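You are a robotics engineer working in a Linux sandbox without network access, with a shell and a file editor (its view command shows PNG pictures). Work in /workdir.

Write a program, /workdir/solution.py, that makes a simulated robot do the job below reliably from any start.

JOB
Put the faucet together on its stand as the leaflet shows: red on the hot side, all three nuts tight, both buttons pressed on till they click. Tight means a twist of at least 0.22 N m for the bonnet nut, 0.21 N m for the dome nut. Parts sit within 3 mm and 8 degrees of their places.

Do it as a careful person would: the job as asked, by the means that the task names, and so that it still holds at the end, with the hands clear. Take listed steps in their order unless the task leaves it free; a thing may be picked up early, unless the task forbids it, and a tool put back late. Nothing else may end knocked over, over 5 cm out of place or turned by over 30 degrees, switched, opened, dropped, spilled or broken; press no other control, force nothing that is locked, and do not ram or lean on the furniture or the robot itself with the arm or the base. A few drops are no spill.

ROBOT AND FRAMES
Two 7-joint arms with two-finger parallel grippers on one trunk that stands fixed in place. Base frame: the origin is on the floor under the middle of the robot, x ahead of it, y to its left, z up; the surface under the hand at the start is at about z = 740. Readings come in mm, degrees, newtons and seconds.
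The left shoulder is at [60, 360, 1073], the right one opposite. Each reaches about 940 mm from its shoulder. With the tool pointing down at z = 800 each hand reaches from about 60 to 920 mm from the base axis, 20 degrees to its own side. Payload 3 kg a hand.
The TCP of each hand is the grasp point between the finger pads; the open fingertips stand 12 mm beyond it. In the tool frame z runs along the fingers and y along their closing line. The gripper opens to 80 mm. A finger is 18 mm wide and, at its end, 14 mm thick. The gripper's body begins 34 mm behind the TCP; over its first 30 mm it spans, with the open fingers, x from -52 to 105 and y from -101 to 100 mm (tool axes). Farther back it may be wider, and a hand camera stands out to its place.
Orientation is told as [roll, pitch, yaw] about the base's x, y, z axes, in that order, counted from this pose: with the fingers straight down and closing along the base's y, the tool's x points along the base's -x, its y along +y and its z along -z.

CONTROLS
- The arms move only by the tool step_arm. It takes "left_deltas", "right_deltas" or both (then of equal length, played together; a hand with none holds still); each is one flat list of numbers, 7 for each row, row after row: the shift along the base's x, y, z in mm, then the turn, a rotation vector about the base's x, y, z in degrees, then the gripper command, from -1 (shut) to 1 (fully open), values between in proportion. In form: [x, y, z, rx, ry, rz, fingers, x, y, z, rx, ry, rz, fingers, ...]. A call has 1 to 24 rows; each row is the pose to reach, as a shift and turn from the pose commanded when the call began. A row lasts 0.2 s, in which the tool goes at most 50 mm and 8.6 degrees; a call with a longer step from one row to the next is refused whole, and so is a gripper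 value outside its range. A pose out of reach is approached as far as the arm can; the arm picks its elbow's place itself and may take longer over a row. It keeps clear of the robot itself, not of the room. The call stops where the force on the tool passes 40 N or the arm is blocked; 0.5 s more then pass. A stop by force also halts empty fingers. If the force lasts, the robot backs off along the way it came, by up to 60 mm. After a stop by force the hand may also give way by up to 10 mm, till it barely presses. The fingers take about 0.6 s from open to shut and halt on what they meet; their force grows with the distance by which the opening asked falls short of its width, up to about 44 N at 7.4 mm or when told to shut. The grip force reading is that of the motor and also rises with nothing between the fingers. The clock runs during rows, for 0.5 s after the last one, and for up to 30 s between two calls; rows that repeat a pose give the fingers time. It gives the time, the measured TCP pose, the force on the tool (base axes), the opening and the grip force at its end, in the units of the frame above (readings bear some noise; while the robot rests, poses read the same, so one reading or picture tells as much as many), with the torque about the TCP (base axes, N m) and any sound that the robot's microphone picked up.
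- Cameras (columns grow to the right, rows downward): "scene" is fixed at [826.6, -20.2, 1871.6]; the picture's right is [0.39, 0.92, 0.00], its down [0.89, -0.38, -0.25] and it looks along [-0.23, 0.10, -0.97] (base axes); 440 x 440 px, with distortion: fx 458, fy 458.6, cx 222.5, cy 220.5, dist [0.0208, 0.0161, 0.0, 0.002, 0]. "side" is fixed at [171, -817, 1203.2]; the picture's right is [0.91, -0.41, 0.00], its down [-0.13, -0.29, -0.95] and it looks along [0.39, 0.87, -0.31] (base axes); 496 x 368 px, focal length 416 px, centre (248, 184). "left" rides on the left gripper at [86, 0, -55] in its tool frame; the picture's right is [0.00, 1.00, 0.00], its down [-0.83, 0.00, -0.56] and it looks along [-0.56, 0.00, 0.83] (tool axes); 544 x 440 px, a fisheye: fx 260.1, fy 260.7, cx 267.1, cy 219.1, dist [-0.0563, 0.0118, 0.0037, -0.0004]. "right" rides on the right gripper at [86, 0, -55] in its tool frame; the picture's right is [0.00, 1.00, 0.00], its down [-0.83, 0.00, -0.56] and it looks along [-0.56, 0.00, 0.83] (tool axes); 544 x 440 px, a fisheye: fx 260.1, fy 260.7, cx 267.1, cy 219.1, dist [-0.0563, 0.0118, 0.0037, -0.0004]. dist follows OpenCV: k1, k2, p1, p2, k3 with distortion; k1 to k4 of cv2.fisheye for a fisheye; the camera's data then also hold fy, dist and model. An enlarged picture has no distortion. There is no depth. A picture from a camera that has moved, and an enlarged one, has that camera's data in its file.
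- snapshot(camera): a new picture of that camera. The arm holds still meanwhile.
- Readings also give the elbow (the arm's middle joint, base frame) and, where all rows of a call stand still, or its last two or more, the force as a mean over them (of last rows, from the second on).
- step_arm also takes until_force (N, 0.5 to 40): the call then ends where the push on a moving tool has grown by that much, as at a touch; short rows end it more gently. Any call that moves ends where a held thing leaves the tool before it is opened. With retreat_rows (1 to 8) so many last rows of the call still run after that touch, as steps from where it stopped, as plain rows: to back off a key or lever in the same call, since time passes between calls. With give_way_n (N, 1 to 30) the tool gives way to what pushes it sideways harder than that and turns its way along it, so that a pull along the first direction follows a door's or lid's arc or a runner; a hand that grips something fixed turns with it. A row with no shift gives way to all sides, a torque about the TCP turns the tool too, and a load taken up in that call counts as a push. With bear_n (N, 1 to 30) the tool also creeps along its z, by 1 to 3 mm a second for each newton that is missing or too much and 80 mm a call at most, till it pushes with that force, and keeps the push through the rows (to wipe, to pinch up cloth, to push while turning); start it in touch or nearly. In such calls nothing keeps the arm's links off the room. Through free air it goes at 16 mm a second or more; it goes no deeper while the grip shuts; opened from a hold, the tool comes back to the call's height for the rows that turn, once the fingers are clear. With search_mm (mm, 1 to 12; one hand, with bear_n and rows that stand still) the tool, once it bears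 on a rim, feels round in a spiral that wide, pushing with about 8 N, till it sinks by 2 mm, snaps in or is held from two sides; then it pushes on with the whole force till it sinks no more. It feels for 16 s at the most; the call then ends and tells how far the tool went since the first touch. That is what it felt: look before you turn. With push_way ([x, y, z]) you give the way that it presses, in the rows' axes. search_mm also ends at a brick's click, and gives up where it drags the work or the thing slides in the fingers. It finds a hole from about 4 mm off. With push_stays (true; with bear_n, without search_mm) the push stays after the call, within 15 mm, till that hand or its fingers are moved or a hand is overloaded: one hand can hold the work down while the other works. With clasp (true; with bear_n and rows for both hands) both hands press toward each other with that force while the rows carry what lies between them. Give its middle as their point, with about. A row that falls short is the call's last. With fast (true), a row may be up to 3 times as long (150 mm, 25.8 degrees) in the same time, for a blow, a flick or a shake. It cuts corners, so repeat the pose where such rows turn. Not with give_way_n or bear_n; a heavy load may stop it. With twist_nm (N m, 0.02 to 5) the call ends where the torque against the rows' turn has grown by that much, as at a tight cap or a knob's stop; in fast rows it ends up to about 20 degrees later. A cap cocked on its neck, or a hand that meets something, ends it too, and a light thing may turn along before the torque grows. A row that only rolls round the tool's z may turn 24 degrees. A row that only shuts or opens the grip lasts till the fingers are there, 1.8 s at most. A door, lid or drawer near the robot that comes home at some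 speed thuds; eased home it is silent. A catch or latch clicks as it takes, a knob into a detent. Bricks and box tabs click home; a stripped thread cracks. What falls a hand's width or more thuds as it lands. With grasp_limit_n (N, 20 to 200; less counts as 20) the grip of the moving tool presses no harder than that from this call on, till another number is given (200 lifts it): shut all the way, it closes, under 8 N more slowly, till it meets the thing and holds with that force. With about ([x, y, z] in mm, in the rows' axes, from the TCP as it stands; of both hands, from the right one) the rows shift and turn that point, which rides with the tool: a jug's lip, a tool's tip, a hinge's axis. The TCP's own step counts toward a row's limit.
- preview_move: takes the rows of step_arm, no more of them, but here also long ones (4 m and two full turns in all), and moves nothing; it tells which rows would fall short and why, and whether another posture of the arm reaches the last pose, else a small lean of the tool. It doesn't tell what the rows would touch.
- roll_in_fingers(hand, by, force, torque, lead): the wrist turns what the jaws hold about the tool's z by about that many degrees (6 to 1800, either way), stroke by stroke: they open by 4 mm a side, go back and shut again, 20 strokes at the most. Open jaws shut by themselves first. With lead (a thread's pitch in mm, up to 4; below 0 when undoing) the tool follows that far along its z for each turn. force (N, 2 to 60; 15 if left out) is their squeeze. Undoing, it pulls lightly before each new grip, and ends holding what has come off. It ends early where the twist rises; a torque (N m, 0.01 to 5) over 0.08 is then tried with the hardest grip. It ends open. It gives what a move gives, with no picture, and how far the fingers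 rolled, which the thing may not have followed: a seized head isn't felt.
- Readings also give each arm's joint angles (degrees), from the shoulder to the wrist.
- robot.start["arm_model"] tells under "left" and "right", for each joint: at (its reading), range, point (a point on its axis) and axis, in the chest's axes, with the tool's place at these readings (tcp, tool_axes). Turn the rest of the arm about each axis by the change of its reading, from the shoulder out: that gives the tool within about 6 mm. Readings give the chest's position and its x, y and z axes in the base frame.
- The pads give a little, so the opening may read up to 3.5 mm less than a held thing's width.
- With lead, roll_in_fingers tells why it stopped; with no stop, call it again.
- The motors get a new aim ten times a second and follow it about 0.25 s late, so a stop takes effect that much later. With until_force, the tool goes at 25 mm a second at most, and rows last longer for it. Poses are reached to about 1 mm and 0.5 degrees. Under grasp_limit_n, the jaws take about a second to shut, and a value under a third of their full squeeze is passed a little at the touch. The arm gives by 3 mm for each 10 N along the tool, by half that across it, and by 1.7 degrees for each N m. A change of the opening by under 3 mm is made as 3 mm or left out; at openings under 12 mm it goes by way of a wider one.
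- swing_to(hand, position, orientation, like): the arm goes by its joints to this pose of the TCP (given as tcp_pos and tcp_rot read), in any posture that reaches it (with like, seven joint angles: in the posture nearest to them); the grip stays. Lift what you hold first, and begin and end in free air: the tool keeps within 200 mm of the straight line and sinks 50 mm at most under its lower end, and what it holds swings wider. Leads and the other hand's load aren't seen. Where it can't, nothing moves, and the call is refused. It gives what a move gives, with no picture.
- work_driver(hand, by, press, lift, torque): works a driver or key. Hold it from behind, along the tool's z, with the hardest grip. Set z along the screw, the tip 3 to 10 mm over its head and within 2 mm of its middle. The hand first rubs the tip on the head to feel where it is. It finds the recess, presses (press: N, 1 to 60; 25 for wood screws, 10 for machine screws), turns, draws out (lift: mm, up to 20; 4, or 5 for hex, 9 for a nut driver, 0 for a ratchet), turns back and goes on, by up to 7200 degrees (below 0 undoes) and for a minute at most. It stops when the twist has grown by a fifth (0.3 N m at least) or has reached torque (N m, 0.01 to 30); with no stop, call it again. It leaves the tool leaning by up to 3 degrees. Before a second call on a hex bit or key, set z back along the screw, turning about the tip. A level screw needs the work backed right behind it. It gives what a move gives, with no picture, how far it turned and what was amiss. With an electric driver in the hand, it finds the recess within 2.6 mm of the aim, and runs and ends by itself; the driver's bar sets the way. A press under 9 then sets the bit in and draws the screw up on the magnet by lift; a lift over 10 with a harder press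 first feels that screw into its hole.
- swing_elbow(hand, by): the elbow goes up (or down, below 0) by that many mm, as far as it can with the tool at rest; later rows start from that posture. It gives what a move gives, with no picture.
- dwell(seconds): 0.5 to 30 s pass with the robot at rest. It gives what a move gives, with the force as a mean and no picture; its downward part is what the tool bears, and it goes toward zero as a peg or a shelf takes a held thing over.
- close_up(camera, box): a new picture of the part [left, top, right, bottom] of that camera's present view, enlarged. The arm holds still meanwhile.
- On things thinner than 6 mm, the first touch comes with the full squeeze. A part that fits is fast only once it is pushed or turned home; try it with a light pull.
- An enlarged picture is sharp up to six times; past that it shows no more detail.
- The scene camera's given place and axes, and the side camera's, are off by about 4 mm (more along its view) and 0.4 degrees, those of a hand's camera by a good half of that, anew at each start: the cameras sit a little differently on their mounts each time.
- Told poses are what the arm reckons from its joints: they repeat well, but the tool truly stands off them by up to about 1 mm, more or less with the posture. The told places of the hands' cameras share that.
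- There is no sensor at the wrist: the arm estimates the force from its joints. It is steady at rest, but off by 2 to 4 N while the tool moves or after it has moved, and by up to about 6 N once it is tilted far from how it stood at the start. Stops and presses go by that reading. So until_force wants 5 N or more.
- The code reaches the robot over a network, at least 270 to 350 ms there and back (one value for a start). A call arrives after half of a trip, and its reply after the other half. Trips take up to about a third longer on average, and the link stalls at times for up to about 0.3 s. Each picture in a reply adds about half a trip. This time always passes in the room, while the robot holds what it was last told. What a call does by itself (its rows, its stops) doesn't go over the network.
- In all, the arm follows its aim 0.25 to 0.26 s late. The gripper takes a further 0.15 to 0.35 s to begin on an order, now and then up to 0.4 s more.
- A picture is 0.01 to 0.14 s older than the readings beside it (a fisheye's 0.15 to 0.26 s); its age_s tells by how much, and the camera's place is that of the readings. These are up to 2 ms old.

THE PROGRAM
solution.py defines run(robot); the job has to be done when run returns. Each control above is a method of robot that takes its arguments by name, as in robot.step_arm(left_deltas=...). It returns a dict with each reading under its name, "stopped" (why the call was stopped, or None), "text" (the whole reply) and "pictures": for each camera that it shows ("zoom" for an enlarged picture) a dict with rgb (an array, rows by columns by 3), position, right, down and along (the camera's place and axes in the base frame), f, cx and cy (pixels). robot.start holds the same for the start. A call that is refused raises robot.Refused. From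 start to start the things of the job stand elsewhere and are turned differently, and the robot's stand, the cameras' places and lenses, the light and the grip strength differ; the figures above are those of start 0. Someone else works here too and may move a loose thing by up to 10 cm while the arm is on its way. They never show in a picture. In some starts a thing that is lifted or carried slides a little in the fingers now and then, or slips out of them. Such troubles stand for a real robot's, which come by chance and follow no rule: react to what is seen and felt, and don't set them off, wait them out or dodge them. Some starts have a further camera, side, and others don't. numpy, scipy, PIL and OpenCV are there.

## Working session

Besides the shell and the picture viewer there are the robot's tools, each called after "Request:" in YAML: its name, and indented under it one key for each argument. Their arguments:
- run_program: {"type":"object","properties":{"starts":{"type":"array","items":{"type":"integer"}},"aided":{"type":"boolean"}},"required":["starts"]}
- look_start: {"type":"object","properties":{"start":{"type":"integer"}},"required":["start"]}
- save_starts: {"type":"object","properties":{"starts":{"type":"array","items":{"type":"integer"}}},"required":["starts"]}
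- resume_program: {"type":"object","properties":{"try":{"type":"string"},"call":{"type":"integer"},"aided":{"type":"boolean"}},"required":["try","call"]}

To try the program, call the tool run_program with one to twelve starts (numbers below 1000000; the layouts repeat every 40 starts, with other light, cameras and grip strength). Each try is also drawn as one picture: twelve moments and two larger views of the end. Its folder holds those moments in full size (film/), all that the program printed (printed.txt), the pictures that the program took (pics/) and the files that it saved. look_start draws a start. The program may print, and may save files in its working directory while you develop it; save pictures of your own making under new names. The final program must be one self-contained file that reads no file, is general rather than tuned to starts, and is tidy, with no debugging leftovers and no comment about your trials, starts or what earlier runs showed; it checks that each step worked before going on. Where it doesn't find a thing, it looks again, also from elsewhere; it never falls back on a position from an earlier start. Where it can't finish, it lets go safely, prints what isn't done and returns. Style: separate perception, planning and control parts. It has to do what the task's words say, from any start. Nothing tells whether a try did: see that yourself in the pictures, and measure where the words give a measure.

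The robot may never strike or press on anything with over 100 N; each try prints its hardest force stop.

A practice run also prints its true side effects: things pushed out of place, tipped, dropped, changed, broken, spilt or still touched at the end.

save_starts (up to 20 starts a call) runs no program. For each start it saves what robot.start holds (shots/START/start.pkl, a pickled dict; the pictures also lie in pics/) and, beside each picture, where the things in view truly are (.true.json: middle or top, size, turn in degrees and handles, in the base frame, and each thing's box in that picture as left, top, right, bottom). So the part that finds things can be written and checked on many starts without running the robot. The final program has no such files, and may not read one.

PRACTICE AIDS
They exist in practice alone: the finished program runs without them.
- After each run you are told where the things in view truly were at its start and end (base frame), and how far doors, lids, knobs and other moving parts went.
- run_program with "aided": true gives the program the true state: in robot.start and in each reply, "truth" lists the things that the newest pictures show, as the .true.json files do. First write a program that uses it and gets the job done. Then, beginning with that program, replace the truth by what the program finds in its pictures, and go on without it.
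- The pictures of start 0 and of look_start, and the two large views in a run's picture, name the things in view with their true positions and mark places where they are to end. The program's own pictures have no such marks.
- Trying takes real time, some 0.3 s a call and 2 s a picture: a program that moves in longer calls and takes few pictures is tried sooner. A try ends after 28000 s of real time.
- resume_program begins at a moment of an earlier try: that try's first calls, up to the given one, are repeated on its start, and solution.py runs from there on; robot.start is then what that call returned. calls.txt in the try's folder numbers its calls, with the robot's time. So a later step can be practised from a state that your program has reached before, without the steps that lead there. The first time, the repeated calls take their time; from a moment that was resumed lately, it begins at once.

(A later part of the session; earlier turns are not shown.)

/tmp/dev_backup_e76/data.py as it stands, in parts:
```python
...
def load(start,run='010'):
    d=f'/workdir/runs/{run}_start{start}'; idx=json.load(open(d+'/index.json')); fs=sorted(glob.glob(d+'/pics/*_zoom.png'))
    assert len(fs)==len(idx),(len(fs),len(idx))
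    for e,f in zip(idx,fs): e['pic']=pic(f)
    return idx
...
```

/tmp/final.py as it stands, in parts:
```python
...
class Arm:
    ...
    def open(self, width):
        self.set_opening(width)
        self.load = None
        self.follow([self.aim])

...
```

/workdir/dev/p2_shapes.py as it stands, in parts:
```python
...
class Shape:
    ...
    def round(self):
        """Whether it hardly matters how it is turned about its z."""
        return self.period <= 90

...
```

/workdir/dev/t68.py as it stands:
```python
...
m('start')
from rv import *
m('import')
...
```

```bash
cd /workdir/dev; sed -n 330,668p p3_perception.py
```

```text
            if best[cell] < 0.15:
                break
            found.append(Thing(shape, shifted(poses[chosen[cell]], self.cells[cell] + Z * floor), best[cell]))
            best[np.linalg.norm(self.cells - self.cells[cell], axis=2) < min(shape.span - 10, 30)] = -np.inf
        return found

    def footprints(self, things, floor):
        """The cells over which one of the things stands higher than a floor."""
        taken = np.zeros(self.cells.shape[:2], np.uint8)
        for thing in things:
            for solid in thing.shape.solids:
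                skin = carry(thing.pose, solid.skin(thing.shape.spacing))
                cells = np.rint((skin[skin[:, 2] > floor + 1, :2] - self.low) / self.spacing).astype(np.int32)
                if len(cells):
                    cv2.fillConvexPoly(taken, cv2.convexHull(cells[:, ::-1].copy()), 1)
        return taken

    def kernel(self, shape, pose, colour):
        entries = [(weight, np.rint(carry(pose, points)[:, :2] / self.spacing).astype(int))
                   for name, weight, points in shape.paint if name == colour]
        half = np.max([np.abs(cells).max(0) for _, cells in entries], axis=0)
        kernel = np.zeros(2 * half + 1, np.float32)
        for weight, cells in entries:
            np.add.at(kernel, tuple((cells + half).T), weight / len(cells))
        return kernel


def facing(views, thing, count=3):
    """Those of the views that show a thing best."""
    shown = [view for view in views if view.shows(thing.middle)]
    return sorted(shown, key=lambda view: np.linalg.norm(view.eye - thing.middle))[:count]


def about_middle(thing, rotation):
    middle = thing.middle
    return Thing(thing.shape, frame(middle) @ frame(rotation=rotation) @ frame(-middle) @ thing.pose)


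def rested(thing):
    """A thing raised or lowered till it touches the table."""
    return Thing(thing.shape, shifted(thing.pose, Z * (TABLE_Z - thing.skin[:, 2].min())))


def laid(shape, place, yaw=0.0):
    """A shape lying on the table with its middle over a place."""
    return Thing(shape, frame((*place[:2], TABLE_Z), turn(Z * yaw)) @ centred(shape, shape.rests[0]))


def at_rest(thing):
    """How a thing will lie once it is let go on the table: a list of one, or of none if that can't be told."""
    part, tilt = thing.shape.part, tilt_of(thing.pose)
    if part.round:
        forms = (part, ON_ITS_SIDE[part], part if part in EITHER_WAY_UP else UPSIDE_DOWN.get(part))
        form = forms[round(tilt / 90)]
        known = form in looks_of(part) and abs(wrap(tilt, 90)) < 18
        return [laid(form, carry(thing.pose, form.middle * Z), heading(thing.pose[:, 2]) + 90)] if known else []
    ups = [thing.pose[:3, :3] @ rest[2, :3] for rest in part.rests]
    return [rested(about_middle(thing, turn_between(up, Z))) for up in ups if up[2] > 0.95]


def variants(guess):
    """The turns and leans that the colours alone can't tell from a guess."""
    shape = guess.shape
    if shape.round:
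        return [about_middle(guess, turn(Z * shape.period * k / 3)) for k in range(3 if shape.period else 1)]
    yaws = (0, -3, 3) if shape is SPOUT or shape.period < 360 else (0, -3, 3, 180, 177, 183)
    if shape.part.round and not shape.leans:
        yaws = range(0, 360, 12)
    things = [about_middle(guess, turn(Z * yaw)) for yaw in yaws]
    if shape is PLATE:
        leans = [X * a for a in (-8, 8)] + [Y * a for a in (-20, -10, 10, 20)]
        things += [rested(about_middle(thing, turn(thing.pose[:3, :3] @ lean))) for thing in things for lean in leans]
    if shape.part is ROD:
        things = [Thing(shape, thing.pose @ frame(Z * along)) for thing in things for along in range(-24, 25, 8)]
    if shape is SPOUT:
        things += [rested(about_middle(thing, turn(np.cross(thing.pose[:3, 0], Z) * a)))
                   for thing in things for a in (-9, 9)]
    return things


def refit(thing, views, screens=(), reach=2.5):
    """A lying thing fitted to the views; its score is the product of its edges' and its colours'.

    A long one counts as lying flat unless it clearly leans: chrome looks thinner than it is, and so farther.
    """
    shape = thing.shape
    close = sum(np.linalg.norm(view.eye - thing.middle) < 250 for view in views)
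    level = [4, 4, 1.0 * (close > 1 and shape is not SPOUT), 0, 0, 6 if shape.period else 0]
    fits = [fit(flat, views, level, screens, reach) for flat in (at_rest(thing) if shape.leans else [thing])]
    if shape.leans:
        leaning = fit(thing, views, [4, 4, 3, 5, 5, 6], screens, reach)
        if leaning.skin[:, 2].min() < TABLE_Z - 1.5:
            leaning = fit(rested(leaning), views, level, screens, reach)
        if shape.part.round:        # its x stays level
            axis, level_way = leaning.pose[:3, 2], unit(np.cross(Z, leaning.pose[:3, 2]))
            leaning.pose = frame(leaning.position, np.stack([level_way, np.cross(axis, level_way), axis], 1))
        if not fits or leaning.score > fits[0].score + LEAN_MARGIN[shape is SPOUT]:
            fits = [leaning]
    if shape.paint:
        fits[0].score *= ramp(paint_score(fits[0], views, screens), 0.0, 0.45)
    return fits[0]


def settle(guesses, views, screens=(), spread=6):
    """The best fit that lies near one of the guesses."""
    slid = [slide_onto_edges(guess, views, grid(X, Y, spread, 1.2), screens) for guess in guesses]
    slid.sort(key=lambda thing: -thing.score)
    return max((refit(thing, views, screens) for thing in slid[:4]), key=lambda thing: thing.score)


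def relocate(thing, views, screens, doubtful):
    """A lying part fitted anew to close views; if it is doubtful, also as it would look had it fallen otherwise."""
    if thing.shape is ROD:
        return fit(thing, views, [1.5, 1.5, 0, 2, 2, 0], screens, reach=4)
    fits = [refit(thing, views, screens), settle(variants(thing), views, screens, 4)]
    fits += [settle(variants(laid(shape, thing.middle)), views, screens, 11)
             for shape in looks_of(thing.shape.part) if doubtful and shape is not thing.shape]
    return max(fits, key=lambda other: other.score - 0.06 * (other.pose[:3, 2] @ thing.pose[:3, 2] < 0.8))


def refit_held(thing, tool, view, screens):
    """A held part fitted to a view, after it may have slid between the pads.

    A round one is taken to slide only straight down: one view tells too little of its distance and its tilt.
    """
    closing = tool[:3, 1]
    down = unit(closing * closing[2] - Z)
    pivot = frame(tool[:3, 3], np.stack([np.cross(closing, down), closing, down], 1))
    is_round = thing.shape.part.round
    probe = Thing(ROD_KNOB if thing.shape.part is ROD else thing.shape, thing.pose)
    across = np.arange(-60, 60.1, 1.5) if thing.shape in (GASKET, PLATE) else np.zeros(1)
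    shifts = (across[:, None, None] * pivot[:3, 0] + np.arange(-6, 15, 0.75)[:, None] * down).reshape(-1, 3)
    fits = [fit(guess, [view], [0.1, 0.5, 1.5, 0, 0, 0], screens, pivot=pivot)
            for guess in (probe, slide_onto_edges(probe, [view], shifts, screens))]
    if not is_round:
        fits = [fit(guess, [view], [2, 0.3, 2, 0.5, 4, 0.5], screens, pivot=pivot) for guess in fits]
    best = fits[int(fits[1].score > fits[0].score + 0.12)]
    pose = shifted(thing.pose, down * (down @ (best.position - thing.position))) if is_round else best.pose
    return Thing(thing.shape, pose, best.score)


def shows_seat(view, mouth):
    """Whether a valve holds a seat: then its mouth looks black, else brass or brown."""
    return sample(view.colours['black'], view.project(carry(mouth, band(1, 9, 0)))[0][None]).mean() > 0.4


def find_offered(thing, hand, view):
    """A part in the other hand, between whose pads it may have sagged or slid."""
    sagged = [Thing(thing.shape, hand.pose @ frame(rotation=turn(Y * angle)) @ inverse(hand.pose) @ thing.pose)
              for angle in range(-16, 17, 4)]
    shifts = grid(hand.pose[:3, 0], hand.pose[:3, 2], 15, 1.25)
    slid = sorted((slide_onto_edges(guess, [view], shifts, [hand]) for guess in sagged), key=lambda guess: -guess.score)
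    return max((fit(guess, [view], [2, 1, 2, 2, 2, 2], [hand], pivot=hand.pose) for guess in slid[:4]),
               key=lambda guess: guess.score)


def find_tip(rod, tool, view, screens):
    """The held rod, turned about the fingers till its tip lies where the view shows its edges to end."""
    tip, past = (Trace(view, Thing(shape, rod.pose), screens) for shape in (ROD_TIP, PAST_ROD_TIP))
    if len(tip.own) < 18 or not len(past.own):
        return rod
    shifts = grid(np.cross(tool[:3, 1], rod.pose[:3, 2]), tool[:3, 1] / 3, 10, 0.33)
    support = tip.support(shifts) / len(tip.own) - 0.5 * past.support(shifts) / len(past.own)
    shift = shifts[np.argmax(support - 0.015 * np.linalg.norm(shifts, axis=1))]
    swing = turn_between(rod.position - tool[:3, 3], rod.position + shift - tool[:3, 3])
    return Thing(rod.shape, frame(tool[:3, 3], swing) @ frame(-tool[:3, 3]) @ rod.pose, rod.score)


def overlap(a, b):
    return max(np.mean(b.distance(a.skin) < -1), np.mean(a.distance(b.skin) < -1)) > 0.15


def supported(thing, others):
    """Whether a thing lies on the table or touches one of the others."""
    skin = thing.skin
    gap = min(other.distance(skin).min() for other in others)
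    return gap < 5 or skin[:, 2].max() < TABLE_Z + 45


def paint_scores(thing, shifts, turns, views):
    """How well the views' colours suit a thing after each of many shifts and turns about its middle."""
    scores = np.zeros(len(shifts))
    for colour, weight, points in thing.shape.paint:
        arms = carry(thing.pose, points[::len(points) // 45 + 1]) - thing.middle
        points = thing.middle + shifts[:, None] + arms @ turns.transpose(0, 2, 1)
        pixels = [view.project(points)[0] for view in views]
        seen = np.array([view.margin(spots) > 1 for view, spots in zip(views, pixels)])
        values = np.array([sample(view.colours[colour], spots) for view, spots in zip(views, pixels)])
        scores += weight * (values * seen).sum((0, 2)) / np.maximum(seen.sum((0, 2)), 1.5 * len(arms))
        scores -= np.maximum(TABLE_Z - points[..., 2].min(1), 0) / 50 * (weight > 0)
    return scores


def drift_onto_colours(guess, views):
    """A long thing, shifted and turned till its colours agree best with those of the views.

    Many turns and slopes try their luck by random steps; the worse ones drop out as the steps get shorter.
    """
    random = np.random.default_rng(0)
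    turns = np.array([turn(Z * yaw) @ turn(guess.pose[:3, 0] * slope)
                      for yaw in range(0, 360, 15) for slope in (-28, 0, 28)])
    shifts = np.zeros((len(turns), 3))
    for spread, count in zip(np.geomspace(13, 1.5, 16), np.geomspace(72, 3, 16).astype(int)):
        steps = random.normal(0, spread, (2, 1200 // count, len(turns), 3))
        steps[:, 0] = 0
        shifts, turns = shifts + steps[0], turn(steps[1].reshape(-1, 3)).reshape(-1, *turns.shape) @ turns
        scores = paint_scores(guess, shifts.reshape(-1, 3), turns.reshape(-1, 3, 3), views).reshape(len(shifts), -1)
        lines = np.argsort(-scores.max(0))[:count]
        shifts, turns = (array[scores.argmax(0)[lines], lines] for array in (shifts, turns))
    return Thing(guess.shape, shifted(about_middle(guess, turns[0]).pose, shifts[0]))


def slanting_fits(shape, mosaic, known):
    """Fits of a long thing that may lie anyhow on or against others."""
    fits = []
    for height in (10, 35, 60, 85):
        for guess in mosaic.candidates(shape, 2, known, TABLE_Z + height, shape.span - 14):
            views = facing(mosaic.views, guess, 6)
            if len(views) > 1:
                thing = drift_onto_colours(guess, views)
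                turned = [thing] + [about_middle(thing, turn(thing.pose[:3, 2] * 180))] * (shape in (GASKET, PLATE))
                fits += [refit(fit(other, views, [6, 6, 6, 8, 8, 6], known, 6), views, known) for other in turned]
    return [thing for thing in fits if supported(thing, known)]


def level_fits(shape, count, mosaic, known, floor=TABLE_Z, leeway=np.inf):
    """Fits of a thing at so many of its likeliest places on a floor."""
    return [settle(variants(guess), facing(mosaic.views, guess), known)
            for guess in mosaic.candidates(shape, count, known, floor, leeway)]


def stray_fits(part, count, mosaic, known):
    """Fits of a part that may lie any way up, also on or against known things."""
    flat = [thing for thing in known if thing.shape in (STAND, HOLDER, RACK, GASKET, PLATE)]
    floors = {round(carry(thing.pose, thing.shape.solids[0].high)[2]) for thing in flat}
    fits = []
    for shape in looks_of(part):
        fits += level_fits(shape, count, mosaic, known)
        if shape.leans:
            fits += slanting_fits(shape, mosaic, known)
        else:
            fits += [thing for floor in floors for thing in level_fits(shape, 2, mosaic, known, floor, 0)]
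    return fits


class Scene:
    """What is known to be on the table."""

    def __init__(self):
        self.stand = {}         # its pose as each hand sees it
        self.furniture = []     # the leaflet, the rack and the rod's holder
        self.loose = []         # the parts that lie about
        self.built = []         # the parts on the stand, in its frame
        self.refuted = []       # parts that a close look did not find where they were thought to be
        self.upset = False      # whether a part has been lost, so that it or others may have fallen over

    def things(self, side, without=None, built=None):
        """All things but one, as a hand sees them, with all or so many of the parts on the stand."""
        stand = self.stand[side]
        faucet = [Thing(STAND, stand)] + [Thing(part.shape, stand @ part.pose) for part in self.built[:built]]
        return [thing for thing in faucet + self.furniture + self.loose if thing is not without]

    def around(self, side, thing, span=150):
        """The other things that may hide one."""
        return [other for other in self.things(side, thing) if other.distance(thing.middle) < span]

    def lying(self, part):
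        return [thing for thing in self.loose if thing.shape.part is part]

    def missing(self):
        """The parts whose places aren't known, with their numbers."""
        known = [thing.shape.part for thing in self.loose + self.built]
        return {shape: number - known.count(shape) for shape, number in LOOSE_PARTS.items()
                if number > known.count(shape)}

    def admit(self, side, fits, least):
        """Take the best of the fits for missing parts, if they are good and clear of known things."""
        def merit(thing):
            refuted = sum(other.shape is thing.shape and apart(other.pose, thing.pose) < 12 for other in self.refuted)
            sunk = any(other.distance(thing.skin).min() < -2 for other in self.things(side) if other not in self.loose)
            return thing.score - 0.12 * refuted - 0.2 * sunk

        for thing in sorted(fits, key=merit, reverse=True):
            if thing.score > least and thing.shape.part in self.missing() \
                    and not any(overlap(thing, other) for other in self.things(side)):
                self.loose.append(thing)

    def unexplained(self, side, views):
        return Mosaic([view.ignoring(self.things(side)) for view in views])

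    def find_furniture(self, side, mosaic):
        for shape in LEAFLET, RACK, HOLDER:
            old = [thing for thing in self.furniture if thing.shape is shape]
            known = [thing for thing in self.things(side) if thing.shape not in (shape, ROD)]
            fits = [refit(thing, facing(mosaic.views, thing), known) for thing in old]
            fits += [thing for thing in level_fits(shape, 4, mosaic, known)
                     if thing.score > 0.25 and not any(overlap(thing, other) for other in known)]
            self.furniture = [thing for thing in self.furniture if thing not in old]
            self.furniture += sorted(fits, key=lambda thing: thing.score)[-1:]

    def take_stock(self, side, views):
        """Forget the parts that the views don't bear out; find the furniture, and the parts that lie upright."""
        self.upset, mosaic = bool(self.loose or self.built), Mosaic(views)
        self.loose = [thing for thing in self.loose if thing.shape is ROD
                      or refit(thing, facing(views, thing), self.around(side, thing)).score > 0.38]
        if GASKET in self.missing():
            self.admit(side, level_fits(GASKET, 4, mosaic, self.things(side), TABLE_Z + RACK.height), 0.3)
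        self.find_furniture(side, mosaic)
        self.find_upright(side, views, 0.5 if self.upset else 0.3)

    def find_upright(self, side, views, least):
        mosaic, known = self.unexplained(side, views), self.things(side)
        self.admit(side, [thing for part, count in self.missing().items() if part is not ROD
                          for thing in level_fits(part, count + 3, mosaic, known)], least)

    def find_strays(self, side, views):
        mosaic, known = self.unexplained(side, views), self.things(side)
        self.admit(side, [thing for part, count in self.missing().items()
                          for thing in stray_fits(part, count + 3, mosaic, known) if mosaic.covers(thing)], 0.3)

    def expect_rod(self):
        """The thin rod doesn't show from afar while it stands in its holder."""
        if ROD in self.missing():
            self.loose += [Thing(ROD, holder.pose @ frame(ROD_SOCKET)) for holder in self.furniture
                           if holder.shape is HOLDER]

    def review(self, side, view):
        """Forget the parts that a view shows to be gone, and look in it for the missing ones."""
        count = len(self.loose)
        for thing in [thing for thing in self.loose if thing.shape is not ROD]:
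            others = self.around(side, thing)
            spots = carry(thing.pose, thing.shape.paint[0][2][::7])
            if view.shows(spots, 15).all() and view.hidden(spots, others).mean() < 0.2:
                if refit(thing, [view], others).score < 0.2 and settle([thing], [view], others).score < 0.25:
                    self.loose.remove(thing)
        if len(self.loose) < count:
            self.find_upright(side, [view], 0.45)
```

```bash
cd /workdir; sed -n 272,287p dev/p4_planning.py; ls runs | tail -15; ls runs/062_start30; cat runs/062_start30/printed.txt | head -40; cat dev/t68.py; head -5 runs/062_start30/calls.txt | cut -c1-300
```

```text
def lowest_point(pose, opening):
    """The height of the fingertips, or of the hand's body with 4 mm to spare."""
    fingers = np.vstack([(FINGER_CORNERS + Y * opening / 2) * (1, way, 1) for way in (1, -1)])
    return pose[2, 3] + min((fingers @ pose[2, :3]).min(), (PALM_CORNERS @ pose[2, :3]).min() - 4)


def rate_grasps(reach, thing, grasps, obstacles, enough=6):
    """The best of the grasps that are free and in reach, with their whole costs; also the things in the way."""
    costs = [grasp.cost + max(reach.cost(thing.pose @ grasp.pose),
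                              reach.cost(at_height(thing.pose @ grasp.pose, TRAVEL_Z + 30))) for grasp in grasps]
    rated, blockers = [], []
    for index in np.argsort(costs):
        if costs[index] == np.inf or (len(rated) >= enough and costs[index] > rated[enough - 1].cost):
            break
        grasp = grasps[index]
059_start54
060_start56
061_start57
062_start20
062_start21
062_start22
062_start23
062_start24
062_start25
062_start26
062_start27
062_start28
062_start29
062_start30
062_start31
calls.txt
film
film.png
pics
printed.txt
solution.py
Done: the gasket.
Done: the deck plate.
Done: the valve seat on the hot side.
Done: the valve seat on the cold side.
Trouble: the handle has moved.
Done: the cartridge on the hot side.
Trouble: the cartridge on the cold side is not home.
Trouble: the cartridge on the cold side is not home.
Trouble: the cartridge on the cold side is not in its place.
Trouble: no hand can take the blue cartridge.
Trouble: no hand can take the blue cartridge.
Trouble: no hand can take the blue cartridge.
Trouble: no hand can take the blue cartridge.
Trouble: no hand can take the blue cartridge.
Trouble: no hand can take the blue cartridge.
Trouble: the blue cartridge is not where it was.
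Trouble: no hand can take the blue cartridge.
Trouble: no hand can take the blue cartridge.
Giving up: 12 tries were not enough.
Not done: the cartridge on the cold side, the bonnet nut on the hot side, the bonnet nut on the cold side, the spout, the dome nut, the trim sleeve on the hot side, the trim sleeve on the cold side, the handle on the hot side, the handle on the cold side, the button on the hot side, the button on the cold side, the lift rod
import resource,time
m('start')
from rv import *
m('import')
job,V=survey_of('058_start54'); m('calibrated'); print(V[0].rgb.shape)
job.scene.take_stock('right',V); m('stock'); print(len(job.scene.loose),job.scene.missing())
job.scene.loose=[t for t in job.scene.loose if t.shape not in (SPOUT,BONNET)]
job.scene.find_strays('right',V+views_between(job,'058_start54',296,330)[-6:]); m('strays')
1 2.9 s step_arm
2 4.6 s step_arm
3 4.9 s close_up
4 7.6 s step_arm
5 7.9 s close_up
```

```bash
cd /workdir/runs/062_start30; ls pics | grep png | head -80 | tr '\n' ' '; echo; python - <<'E'
import json,glob,os
fs=sorted(glob.glob('pics/*.json'))
print(len(fs))
j=json.load(open(fs[5])); print(j.keys())
for f in fs[:110]:
    if 'true' in f: continue
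    j=json.load(open(f))
    print(os.path.basename(f), [round(x) for x in j['position']], [round(x,2) for x in j['along']], round(j['f']))
E
ls film; sed -n '150,260p' calls.txt | tr '\n' ';' | cut -c1-2500
```

```text
000_left.png 000_right.png 000_scene.png 000_side.png 003_zoom.png 006_zoom.png 008_zoom.png 011_zoom.png 015_zoom.png 017_zoom.png 020_zoom.png 022_zoom.png 025_zoom.png 027_zoom.png 030_zoom.png 032_zoom.png 035_zoom.png 037_zoom.png 042_zoom.png 045_zoom.png 047_zoom.png 050_zoom.png 052_zoom.png 055_zoom.png 057_zoom.png 058_zoom.png 061_zoom.png 067_zoom.png 072_zoom.png 1001_zoom.png 1003_zoom.png 1005_zoom.png 1007_zoom.png 1009_zoom.png 1011_zoom.png 1018_zoom.png 1020_zoom.png 1022_zoom.png 1024_zoom.png 1027_zoom.png 1029_zoom.png 1031_zoom.png 1033_zoom.png 1035_zoom.png 1037_zoom.png 1039_zoom.png 1041_zoom.png 1043_zoom.png 1045_zoom.png 1050_zoom.png 1052_zoom.png 1054_zoom.png 1056_zoom.png 1059_zoom.png 1061_zoom.png 1063_zoom.png 1065_zoom.png 1068_zoom.png 1070_zoom.png 1072_zoom.png 1074_zoom.png 1076_zoom.png 1078_zoom.png 135_zoom.png 136_zoom.png 139_zoom.png 143_zoom.png 148_zoom.png 183_zoom.png 184_zoom.png 186_zoom.png 189_zoom.png 191_zoom.png 196_zoom.png 213_zoom.png 216_zoom.png 217_zoom.png 219_zoom.png 222_zoom.png 224_zoom.png 
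317
dict_keys(['position', 'right', 'down', 'along', 'f', 'cx', 'cy', 'age_s'])
000_left.json [460, 302, 1113] [0.56, 0.0, -0.83] 260
000_right.json [322, -62, 1164] [0.56, -0.0, -0.83] 260
000_scene.json [852, 124, 1879] [-0.32, -0.08, -0.94] 406
000_side.json [171, -828, 1209] [0.4, 0.85, -0.36] 443
003_zoom.json [427, 429, 1130] [0.38, 0.0, -0.93] 322
006_zoom.json [655, 429, 1113] [0.56, 0.0, -0.83] 322
008_zoom.json [634, 140, 1113] [0.56, 0.0, -0.83] 322
011_zoom.json [427, 140, 1129] [0.38, -0.0, -0.92] 322
015_zoom.json [428, -429, 1132] [0.38, -0.0, -0.92] 324
017_zoom.json [656, -430, 1116] [0.56, 0.0, -0.83] 324
020_zoom.json [635, -140, 1115] [0.56, -0.0, -0.83] 324
022_zoom.json [428, -140, 1132] [0.38, -0.0, -0.92] 324
025_zoom.json [491, 101, 1036] [0.56, 0.0, -0.83] 535
027_zoom.json [581, 101, 975] [0.56, 0.0, -0.83] 263
030_zoom.json [627, 36, 976] [0.0, 0.56, -0.83] 275
032_zoom.json [627, -34, 1035] [0.0, 0.56, -0.83] 534
035_zoom.json [672, 94, 976] [-0.56, 0.05, -0.83] 262
037_zoom.json [732, 74, 1036] [-0.56, 0.05, -0.83] 472
042_zoom.json [491, 101, 1033] [0.56, -0.0, -0.83] 532
045_zoom.json [580, 101, 973] [0.56, 0.0, -0.83] 260
047_zoom.json [626, 167, 973] [-0.0, -0.56, -0.83] 275
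050_zoom.json [626, 237, 1032] [0.0, -0.56, -0.83] 529
052_zoom.json [671, 109, 972] [-0.56, -0.04, -0.83] 258
055_zoom.json [731, 130, 1033] [-0.56, -0.05, -0.83] 470
057_zoom.json [570, 442, 963] [0.1, -0.56, -0.82] 336
058_zoom.json [570, 442, 963] [0.1, -0.56, -0.82] 502
061_zoom.json [572, 442, 833] [0.09, -0.55, -0.83] 127
067_zoom.json [574, 441, 824] [0.08, -0.55, -0.83] 127
072_zoom.json [629, 186, 943] [-0.01, -0.55, -0.83] 127
1001_zoom.json [491, 100, 1093] [0.56, -0.0, -0.83] 334
1003_zoom.json [581, 100, 1032] [0.56, 0.0, -0.83] 127
1005_zoom.json [626, 165, 1033] [0.0, -0.56, -0.83] 127
1007_zoom.json [628, 234, 1092] [-0.0, -0.56, -0.83] 333
1009_zoom.json [672, 106, 1033] [-0.56, -0.04, -0.83] 127
1011_zoom.json [732, 126, 1093] [-0.56, -0.04, -0.83] 289
1018_zoom.json [377, 500, 1130] [0.38, 0.0, -0.92] 322
1020_zoom.json [604, 501, 1112] [0.56, -0.01, -0.83] 322
1022_zoom.json [584, 210, 1112] [0.56, 0.0, -0.83] 322
1024_zoom.json [378, 210, 1130] [0.38, -0.0, -0.93] 322
1027_zoom.json [378, -499, 1133] [0.38, -0.0, -0.93] 324
1029_zoom.json [605, -500, 1115] [0.56, 0.0, -0.83] 324
1031_zoom.json [585, -210, 1116] [0.56, -0.0, -0.83] 324
1033_zoom.json [378, -211, 1132] [0.38, -0.0, -0.92] 324
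1035_zoom.json [492, 100, 1096] [0.56, -0.0, -0.83] 335
1037_zoom.json [582, 99, 1036] [0.56, 0.0, -0.83] 127
1039_zoom.json [627, 33, 1035] [0.0, 0.57, -0.82] 127
1041_zoom.json [627, -36, 1096] [-0.0, 0.56, -0.83] 335
1043_zoom.json [672, 92, 1036] [-0.56, 0.05, -0.83] 160
1045_zoom.json [732, 71, 1095] [-0.56, 0.05, -0.83] 289
1050_zoom.json [447, 361, 1131] [0.38, 0.0, -0.93] 322
1052_zoom.json [674, 360, 1113] [0.56, 0.0, -0.83] 322
1054_zoom.json [654, 70, 1113] [0.56, 0.0, -0.83] 322
1056_zoom.json [448, 68, 1128] [0.38, 0.0, -0.92] 322
1059_zoom.json [450, -359, 1132] [0.37, -0.0, -0.93] 324
1061_zoom.json [674, -361, 1115] [0.56, -0.0, -0.83] 324
1063_zoom.json [654, -71, 1115] [0.56, -0.0, -0.83] 324
1065_zoom.json [450, -70, 1132] [0.38, 0.0, -0.92] 324
1068_zoom.json [491, 100, 1093] [0.57, 0.0, -0.82] 332
1070_zoom.json [580, 98, 1033] [0.56, 0.0, -0.83] 127
1072_zoom.json [627, 164, 1033] [-0.0, -0.56, -0.83] 127
1074_zoom.json [626, 235, 1093] [-0.0, -0.56, -0.83] 333
1076_zoom.json [672, 106, 1033] [-0.56, -0.05, -0.83] 127
1078_zoom.json [733, 126, 1093] [-0.56, -0.05, -0.83] 290
135_zoom.json [764, 512, 963] [-0.57, -0.07, -0.82] 355
136_zoom.json [764, 512, 963] [-0.57, -0.07, -0.82] 530
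139_zoom.json [763, 515, 825] [-0.55, -0.1, -0.83] 127
143_zoom.json [764, 514, 808] [-0.55, -0.09, -0.83] 127
148_zoom.json [629, 187, 944] [-0.0, -0.56, -0.83] 127
183_zoom.json [464, 98, 963] [-0.0, -0.56, -0.83] 362
184_zoom.json [464, 98, 963] [-0.0, -0.56, -0.83] 1680
186_zoom.json [466, 97, 821] [-0.0, -0.56, -0.83] 1166
189_zoom.json [465, 98, 810] [0.0, -0.56, -0.83] 1029
191_zoom.json [465, 98, 810] [0.0, -0.56, -0.83] 1029
196_zoom.json [582, 226, 947] [0.28, -0.49, -0.82] 1029
213_zoom.json [582, 226, 962] [0.28, -0.49, -0.82] 1769
216_zoom.json [809, 24, 962] [-0.55, 0.15, -0.82] 360
217_zoom.json [809, 24, 962] [-0.55, 0.15, -0.82] 1678
219_zoom.json [807, 27, 820] [-0.54, 0.14, -0.83] 1162
222_zoom.json [806, 27, 810] [-0.54, 0.14, -0.83] 1022
224_zoom.json [806, 27, 810] [-0.54, 0.14, -0.83] 1022
229_zoom.json [582, 123, 946] [0.28, -0.49, -0.83] 1022
248_zoom.json [626, -38, 965] [0.01, 0.56, -0.83] 1766
252_zoom.json [726, 108, 926] [0.62, -0.57, -0.53] 255
253_zoom.json [725, 109, 926] [0.62, -0.57, -0.53] 1049
255_zoom.json [723, 112, 798] [0.62, -0.57, -0.53] 656
261_zoom.json [720, 111, 926] [0.64, -0.56, -0.53] 252
262_zoom.json [720, 110, 926] [0.64, -0.56, -0.53] 1030
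264_zoom.json [720, 111, 799] [0.64, -0.56, -0.53] 666
267_zoom.json [720, 110, 772] [0.65, -0.55, -0.53] 488
269_zoom.json [720, 110, 772] [0.65, -0.55, -0.53] 488
271_zoom.json [720, 110, 802] [0.65, -0.55, -0.53] 488
276_zoom.json [565, -39, 831] [-0.79, 0.32, -0.53] 476
284_zoom.json [827, -262, 921] [0.73, 0.56, -0.4] 242
285_zoom.json [827, -262, 921] [0.73, 0.56, -0.4] 739
288_zoom.json [828, -260, 798] [0.73, 0.55, -0.4] 601
291_zoom.json [828, -261, 773] [0.72, 0.56, -0.4] 480
293_zoom.json [828, -261, 773] [0.72, 0.56, -0.4] 484
295_zoom.json [828, -261, 803] [0.72, 0.56, -0.4] 484
298_zoom.json [497, -206, 831] [-0.56, 0.73, -0.4] 481
306_zoom.json [408, 239, 963] [0.15, -0.54, -0.83] 344
307_zoom.json [408, 239, 963] [0.15, -0.54, -0.83] 980
309_zoom.json [410, 240, 870] [0.14, -0.54, -0.83] 619
312_zoom.json [410, 240, 842] [0.15, -0.54, -0.83] 465
314_zoom.json [410, 240, 842] [0.15, -0.54, -0.83] 468
318_zoom.json [581, 226, 977] [0.29, -0.49, -0.82] 468
346_zoom.json [472, 225, 962] [0.28, -0.48, -0.83] 344
347_zoom.json [472, 225, 962] [0.28, -0.48, -0.83] 974
349_zoom.json [474, 225, 870] [0.28, -0.49, -0.83] 621
352_zoom.json [474, 225, 842] [0.28, -0.49, -0.83] 466
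354_zoom.json [474, 225, 842] [0.28, -0.49, -0.83] 469
00_0s.png
01_52s.png
02_132s.png
03_215s.png
04_329s.png
05_534s.png
06_816s.png
07_1009s.png
08_1293s.png
09_1597s.png
10_2201s.png
11_2566s.png
150 301.4 s close_up;151 303.6 s step_arm;152 304.1 s close_up;153 305.7 s step_arm;154 307.3 s step_arm;155 307.9 s close_up;156 309.9 s step_arm;157 310.5 s close_up;158 312.2 s step_arm;159 315.2 s step_arm;160 316.5 s step_arm;161 317.3 s close_up;162 319.7 s step_arm;163 321.0 s step_arm;164 322.3 s step_arm;165 323.5 s step_arm;166 325.6 s step_arm;167 327.3 s step_arm;168 329.1 s step_arm;169 331.0 s step_arm;170 332.2 s step_arm;171 334.1 s step_arm;172 336.6 s step_arm;173 339.1 s step_arm;174 341.6 s step_arm;175 343.6 s step_arm;176 345.4 s step_arm;177 346.0 s close_up;178 352.6 s step_arm;179 353.4 s close_up;180 355.3 s close_up;181 357.5 s step_arm;182 358.0 s close_up;183 359.9 s step_arm;184 361.5 s step_arm;185 362.0 s close_up;186 364.1 s step_arm;187 364.7 s close_up;188 367.1 s step_arm;189 372.3 s step_arm;190 373.8 s step_arm;191 374.3 s close_up;192 376.6 s step_arm;193 377.9 s step_arm;194 379.2 s step_arm;195 380.4 s step_arm;196 382.6 s step_arm;197 383.8 s step_arm;198 385.4 s step_arm;199 387.3 s step_arm;200 391.7 s step_arm;201 396.5 s step_arm;202 398.8 s step_arm;203 400.6 s step_arm;204 403.1 s step_arm;205 405.6 s step_arm;206 408.2 s step_arm;207 410.2 s step_arm;208 412.0 s step_arm;209 412.5 s close_up;210 426.0 s step_arm;211 430.2 s step_arm;212 430.8 s close_up;213 431.6 s close_up;214 437.2 s step_arm;215 437.8 s close_up;216 440.1 s step_arm;217 442.6 s step_arm;218 445.0 s step_arm;219 455.9 s step_arm;220 456.6 s close_up;221 457.7 s close_up;222 460.2 s step_arm;223 460.7 s close_up;224 463.4 s step_arm;225 465.9 s step_arm;226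 466.5 s close_up;227 469.4 s step_arm;228 469.9 s close_up;229 471.7 s step_arm;230 472.2 s close_up;231 478.0 s step_arm;232 479.9 s step_arm;233 481.7 s step_arm;234 482.4 s close_up;235 484.3 s step_arm;236 487.0 s step_arm;237 488.5 s step_arm;238 490.1 s step_arm;239 497.0 s step_arm;240 499.9 s step_arm;241 504.3 s step_arm;242 504.9 s close_up;243 505.9 s close_up;244 508.2 s step_arm;245 508.8 s close_up;246 510.4 s step_arm;247 512.9 s step_arm;248 513.5 s close_up;249 516.0 s step_arm;250 516.6 s close_up;251 518.4 s step_arm;252 519.0 s close_up;253 523.6 s step_arm;254 525.3 s step_arm;255 525.8 s close_up;256 528.1 s step_arm;257 530.7 s step_arm;258 532.1 s step_arm;259 533.8 s step_arm;260 540.1 s step_arm;
```

```bash
cd /workdir/runs/062_start30; python - <<'E'
import cv2,numpy as np,json,glob,os
ns=[184,189,191,196,213,217,222,224,229,248,252,318]
fs=sorted(glob.glob('pics/*_zoom.png'),key=lambda f:int(os.path.basename(f).split('_')[0]))
print([int(os.path.basename(f).split('_')[0]) for f in fs if 340<int(os.path.basename(f).split('_')[0])<520])
def tile(n):
    im=cv2.imread(f'pics/{n:03d}_zoom.png'); im=cv2.resize(im,(400,400)); cv2.putText(im,str(n),(5,25),0,0.8,(0,255,255),2); return im
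cv2.imwrite('/tmp/m.png',np.vstack([np.hstack([tile(n) for n in ns[i:i+4]]) for i in (0,4,8)]))
E
sed -n '95,150p' calls.txt | tr '\n' ';' | cut -c1-2500
```

```text
[346, 347, 349, 352, 354, 358, 505, 507, 509, 512, 515, 517, 519]
95 179.2 s step_arm;96 181.1 s step_arm;97 183.6 s step_arm;98 186.1 s step_arm;99 188.4 s step_arm;100 190.1 s step_arm;101 192.1 s step_arm;102 193.3 s step_arm;103 195.8 s step_arm;104 201.0 s step_arm;105 203.2 s step_arm;106 208.2 s step_arm;107 209.7 s step_arm;108 210.2 s close_up;109 211.2 s close_up;110 215.1 s step_arm;111 215.9 s close_up;112 219.5 s step_arm;113 221.5 s step_arm;114 223.7 s step_arm;115 224.2 s close_up;116 226.5 s step_arm;117 230.4 s step_arm;118 231.6 s step_arm;119 232.1 s close_up;120 233.8 s step_arm;121 235.1 s step_arm;122 236.3 s step_arm;123 237.6 s step_arm;124 238.8 s step_arm;125 240.2 s step_arm;126 242.7 s step_arm;127 245.3 s step_arm;128 247.7 s step_arm;129 250.2 s step_arm;130 252.7 s step_arm;131 254.8 s step_arm;132 256.7 s step_arm;133 260.2 s step_arm;134 266.0 s step_arm;135 267.8 s step_arm;136 269.1 s step_arm;137 271.4 s step_arm;138 273.9 s step_arm;139 276.4 s step_arm;140 278.8 s step_arm;141 280.8 s step_arm;142 282.2 s step_arm;143 283.9 s step_arm;144 285.1 s step_arm;145 287.2 s step_arm;146 294.3 s step_arm;147 296.0 s step_arm;148 299.9 s step_arm;149 300.5 s close_up;150 301.4 s close_up;
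```

View /tmp/m.png

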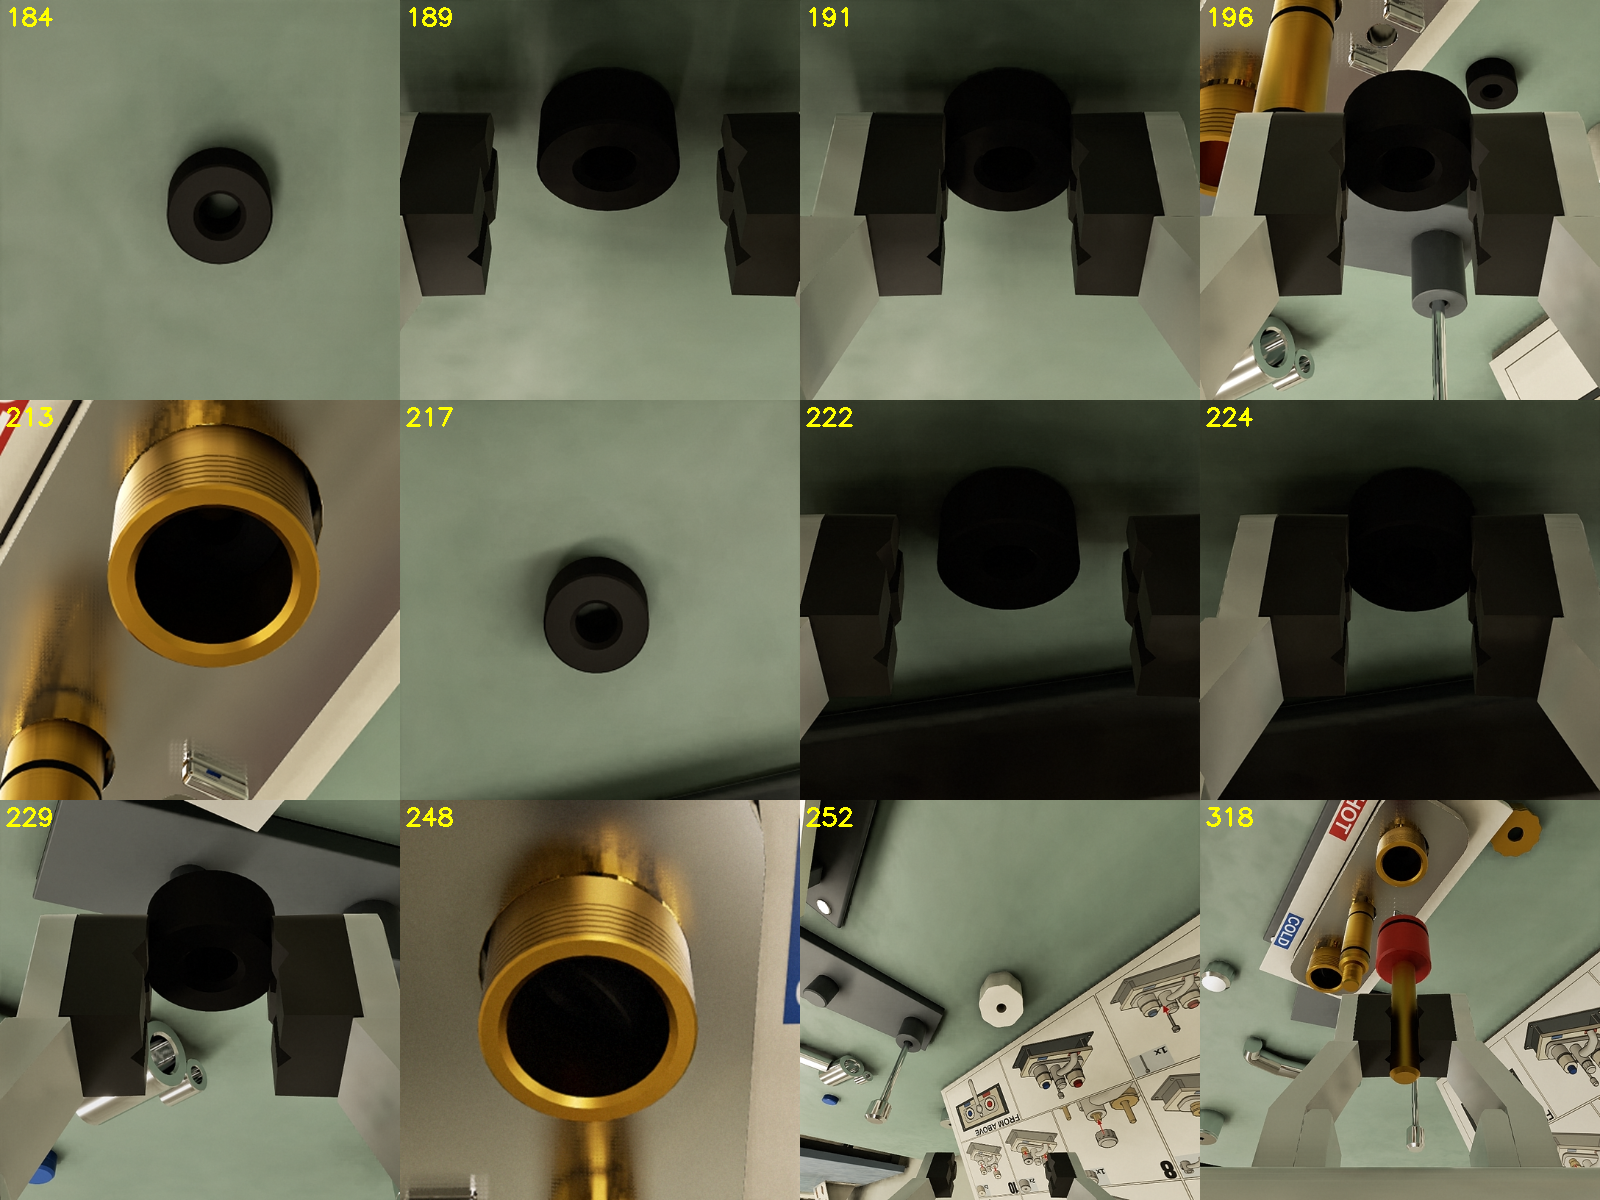

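```bash
cd /workdir/runs/; python - <<'E'
import cv2,numpy as np,json,glob,os
def tile(d,n):
    im=cv2.imread(f'{d}/pics/{n:03d}_zoom.png').astype(np.float32); im=cv2.GaussianBlur(im,(0,0),2); im=np.clip((im/40)**0.7*255,0,255).astype(np.uint8); im=cv2.resize(im,(400,400)); cv2.putText(im,f'{d[-2:]} {n}',(5,25),0,0.8,(255,0,0),2); return im
T=[]
for d in ['062_start30','062_start24','062_start26','062_start27','062_start28','062_start29']:
    c=[]
    for f in sorted(glob.glob(d+'/pics/*_zoom.json'),key=lambda f:int(os.path.basename(f).split('_')[0])):
        j=json.load(open(f))
        if j['f']>1700 and 955<j['position'][2]<970: 
            im=cv2.imread(f[:-5]+'.png').astype(float)
            if (im[...,2]-im[...,0]>60).mean()>0.05: c.append(int(os.path.basename(f).split('_')[0]))
    print(d,c)
    T+=[tile(d,n) for n in c[:2]]
while len(T)<12:T.append(T[0]*0)
cv2.imwrite('/tmp/m.png',np.vstack([np.hstack(T[i:i+4]) for i in (0,4,8)]))
E
grep -n "SEAT\|VALVE\|CARTRIDGE" /workdir/dev/p2_shapes.py | head -20
```

```text
062_start30 [213, 248]
062_start24 [223, 262]
062_start26 [249, 303]
062_start27 [283, 334]
062_start28 [205, 286]
062_start29 [364, 408]
5:VALVE_Y, VALVE_TOP, POST_TOP, ROD_X = 51.0, 30.0, 75.0, 22.0
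72:    valves = [upright(13.8, 0, VALVE_TOP, y=y) for y in (VALVE_Y, -VALVE_Y)]
81:        [upright(7.8, 14, 58)] + [upright(13.75, 13, 27, y=y) for y in (VALVE_Y, -VALVE_Y)],
84:         ('brass', 0.2, np.vstack([band(1, 9, 0, y=y) for y in (VALVE_Y, 0, -VALVE_Y)]))],
90:    holes = [(14.7, 0, VALVE_Y), (14.7, 0, -VALVE_Y), (8.7, 0, 0), (4.0, ROD_X, 0)]
99:             (colour, -0.5, np.vstack([band(1, 10, thickness, y=y) for y in (VALVE_Y, -VALVE_Y)]))],
133:SEAT = Shape('valve seat', [upright(9.9, 0, 10)], [circle(9.8, 9.7), circle(9.8, 0.3), circle(4.9, 10, count=20)],
135:CARTRIDGES = {colour: make_cartridge(colour) for colour in ('red', 'blue')}
169:LOOSE_PARTS = {GASKET: 1, PLATE: 1, SEAT: 2, CARTRIDGES['red']: 1, CARTRIDGES['blue']: 1, BONNET: 2, SPOUT: 1,
173:FEET = {SEAT: ([circle(4.9, 0, count=20)], 'black'),
178:        ROD: ([], 'glinting'), **{shape: ([circle(9.8, 0.3)], colour) for colour, shape in CARTRIDGES.items()},
185:    gap, stem = shape.distance(plane), (plane[:, 2] > 20) & (shape in CARTRIDGES.values())
203:EITHER_WAY_UP = (SEAT, HANDLE)
```

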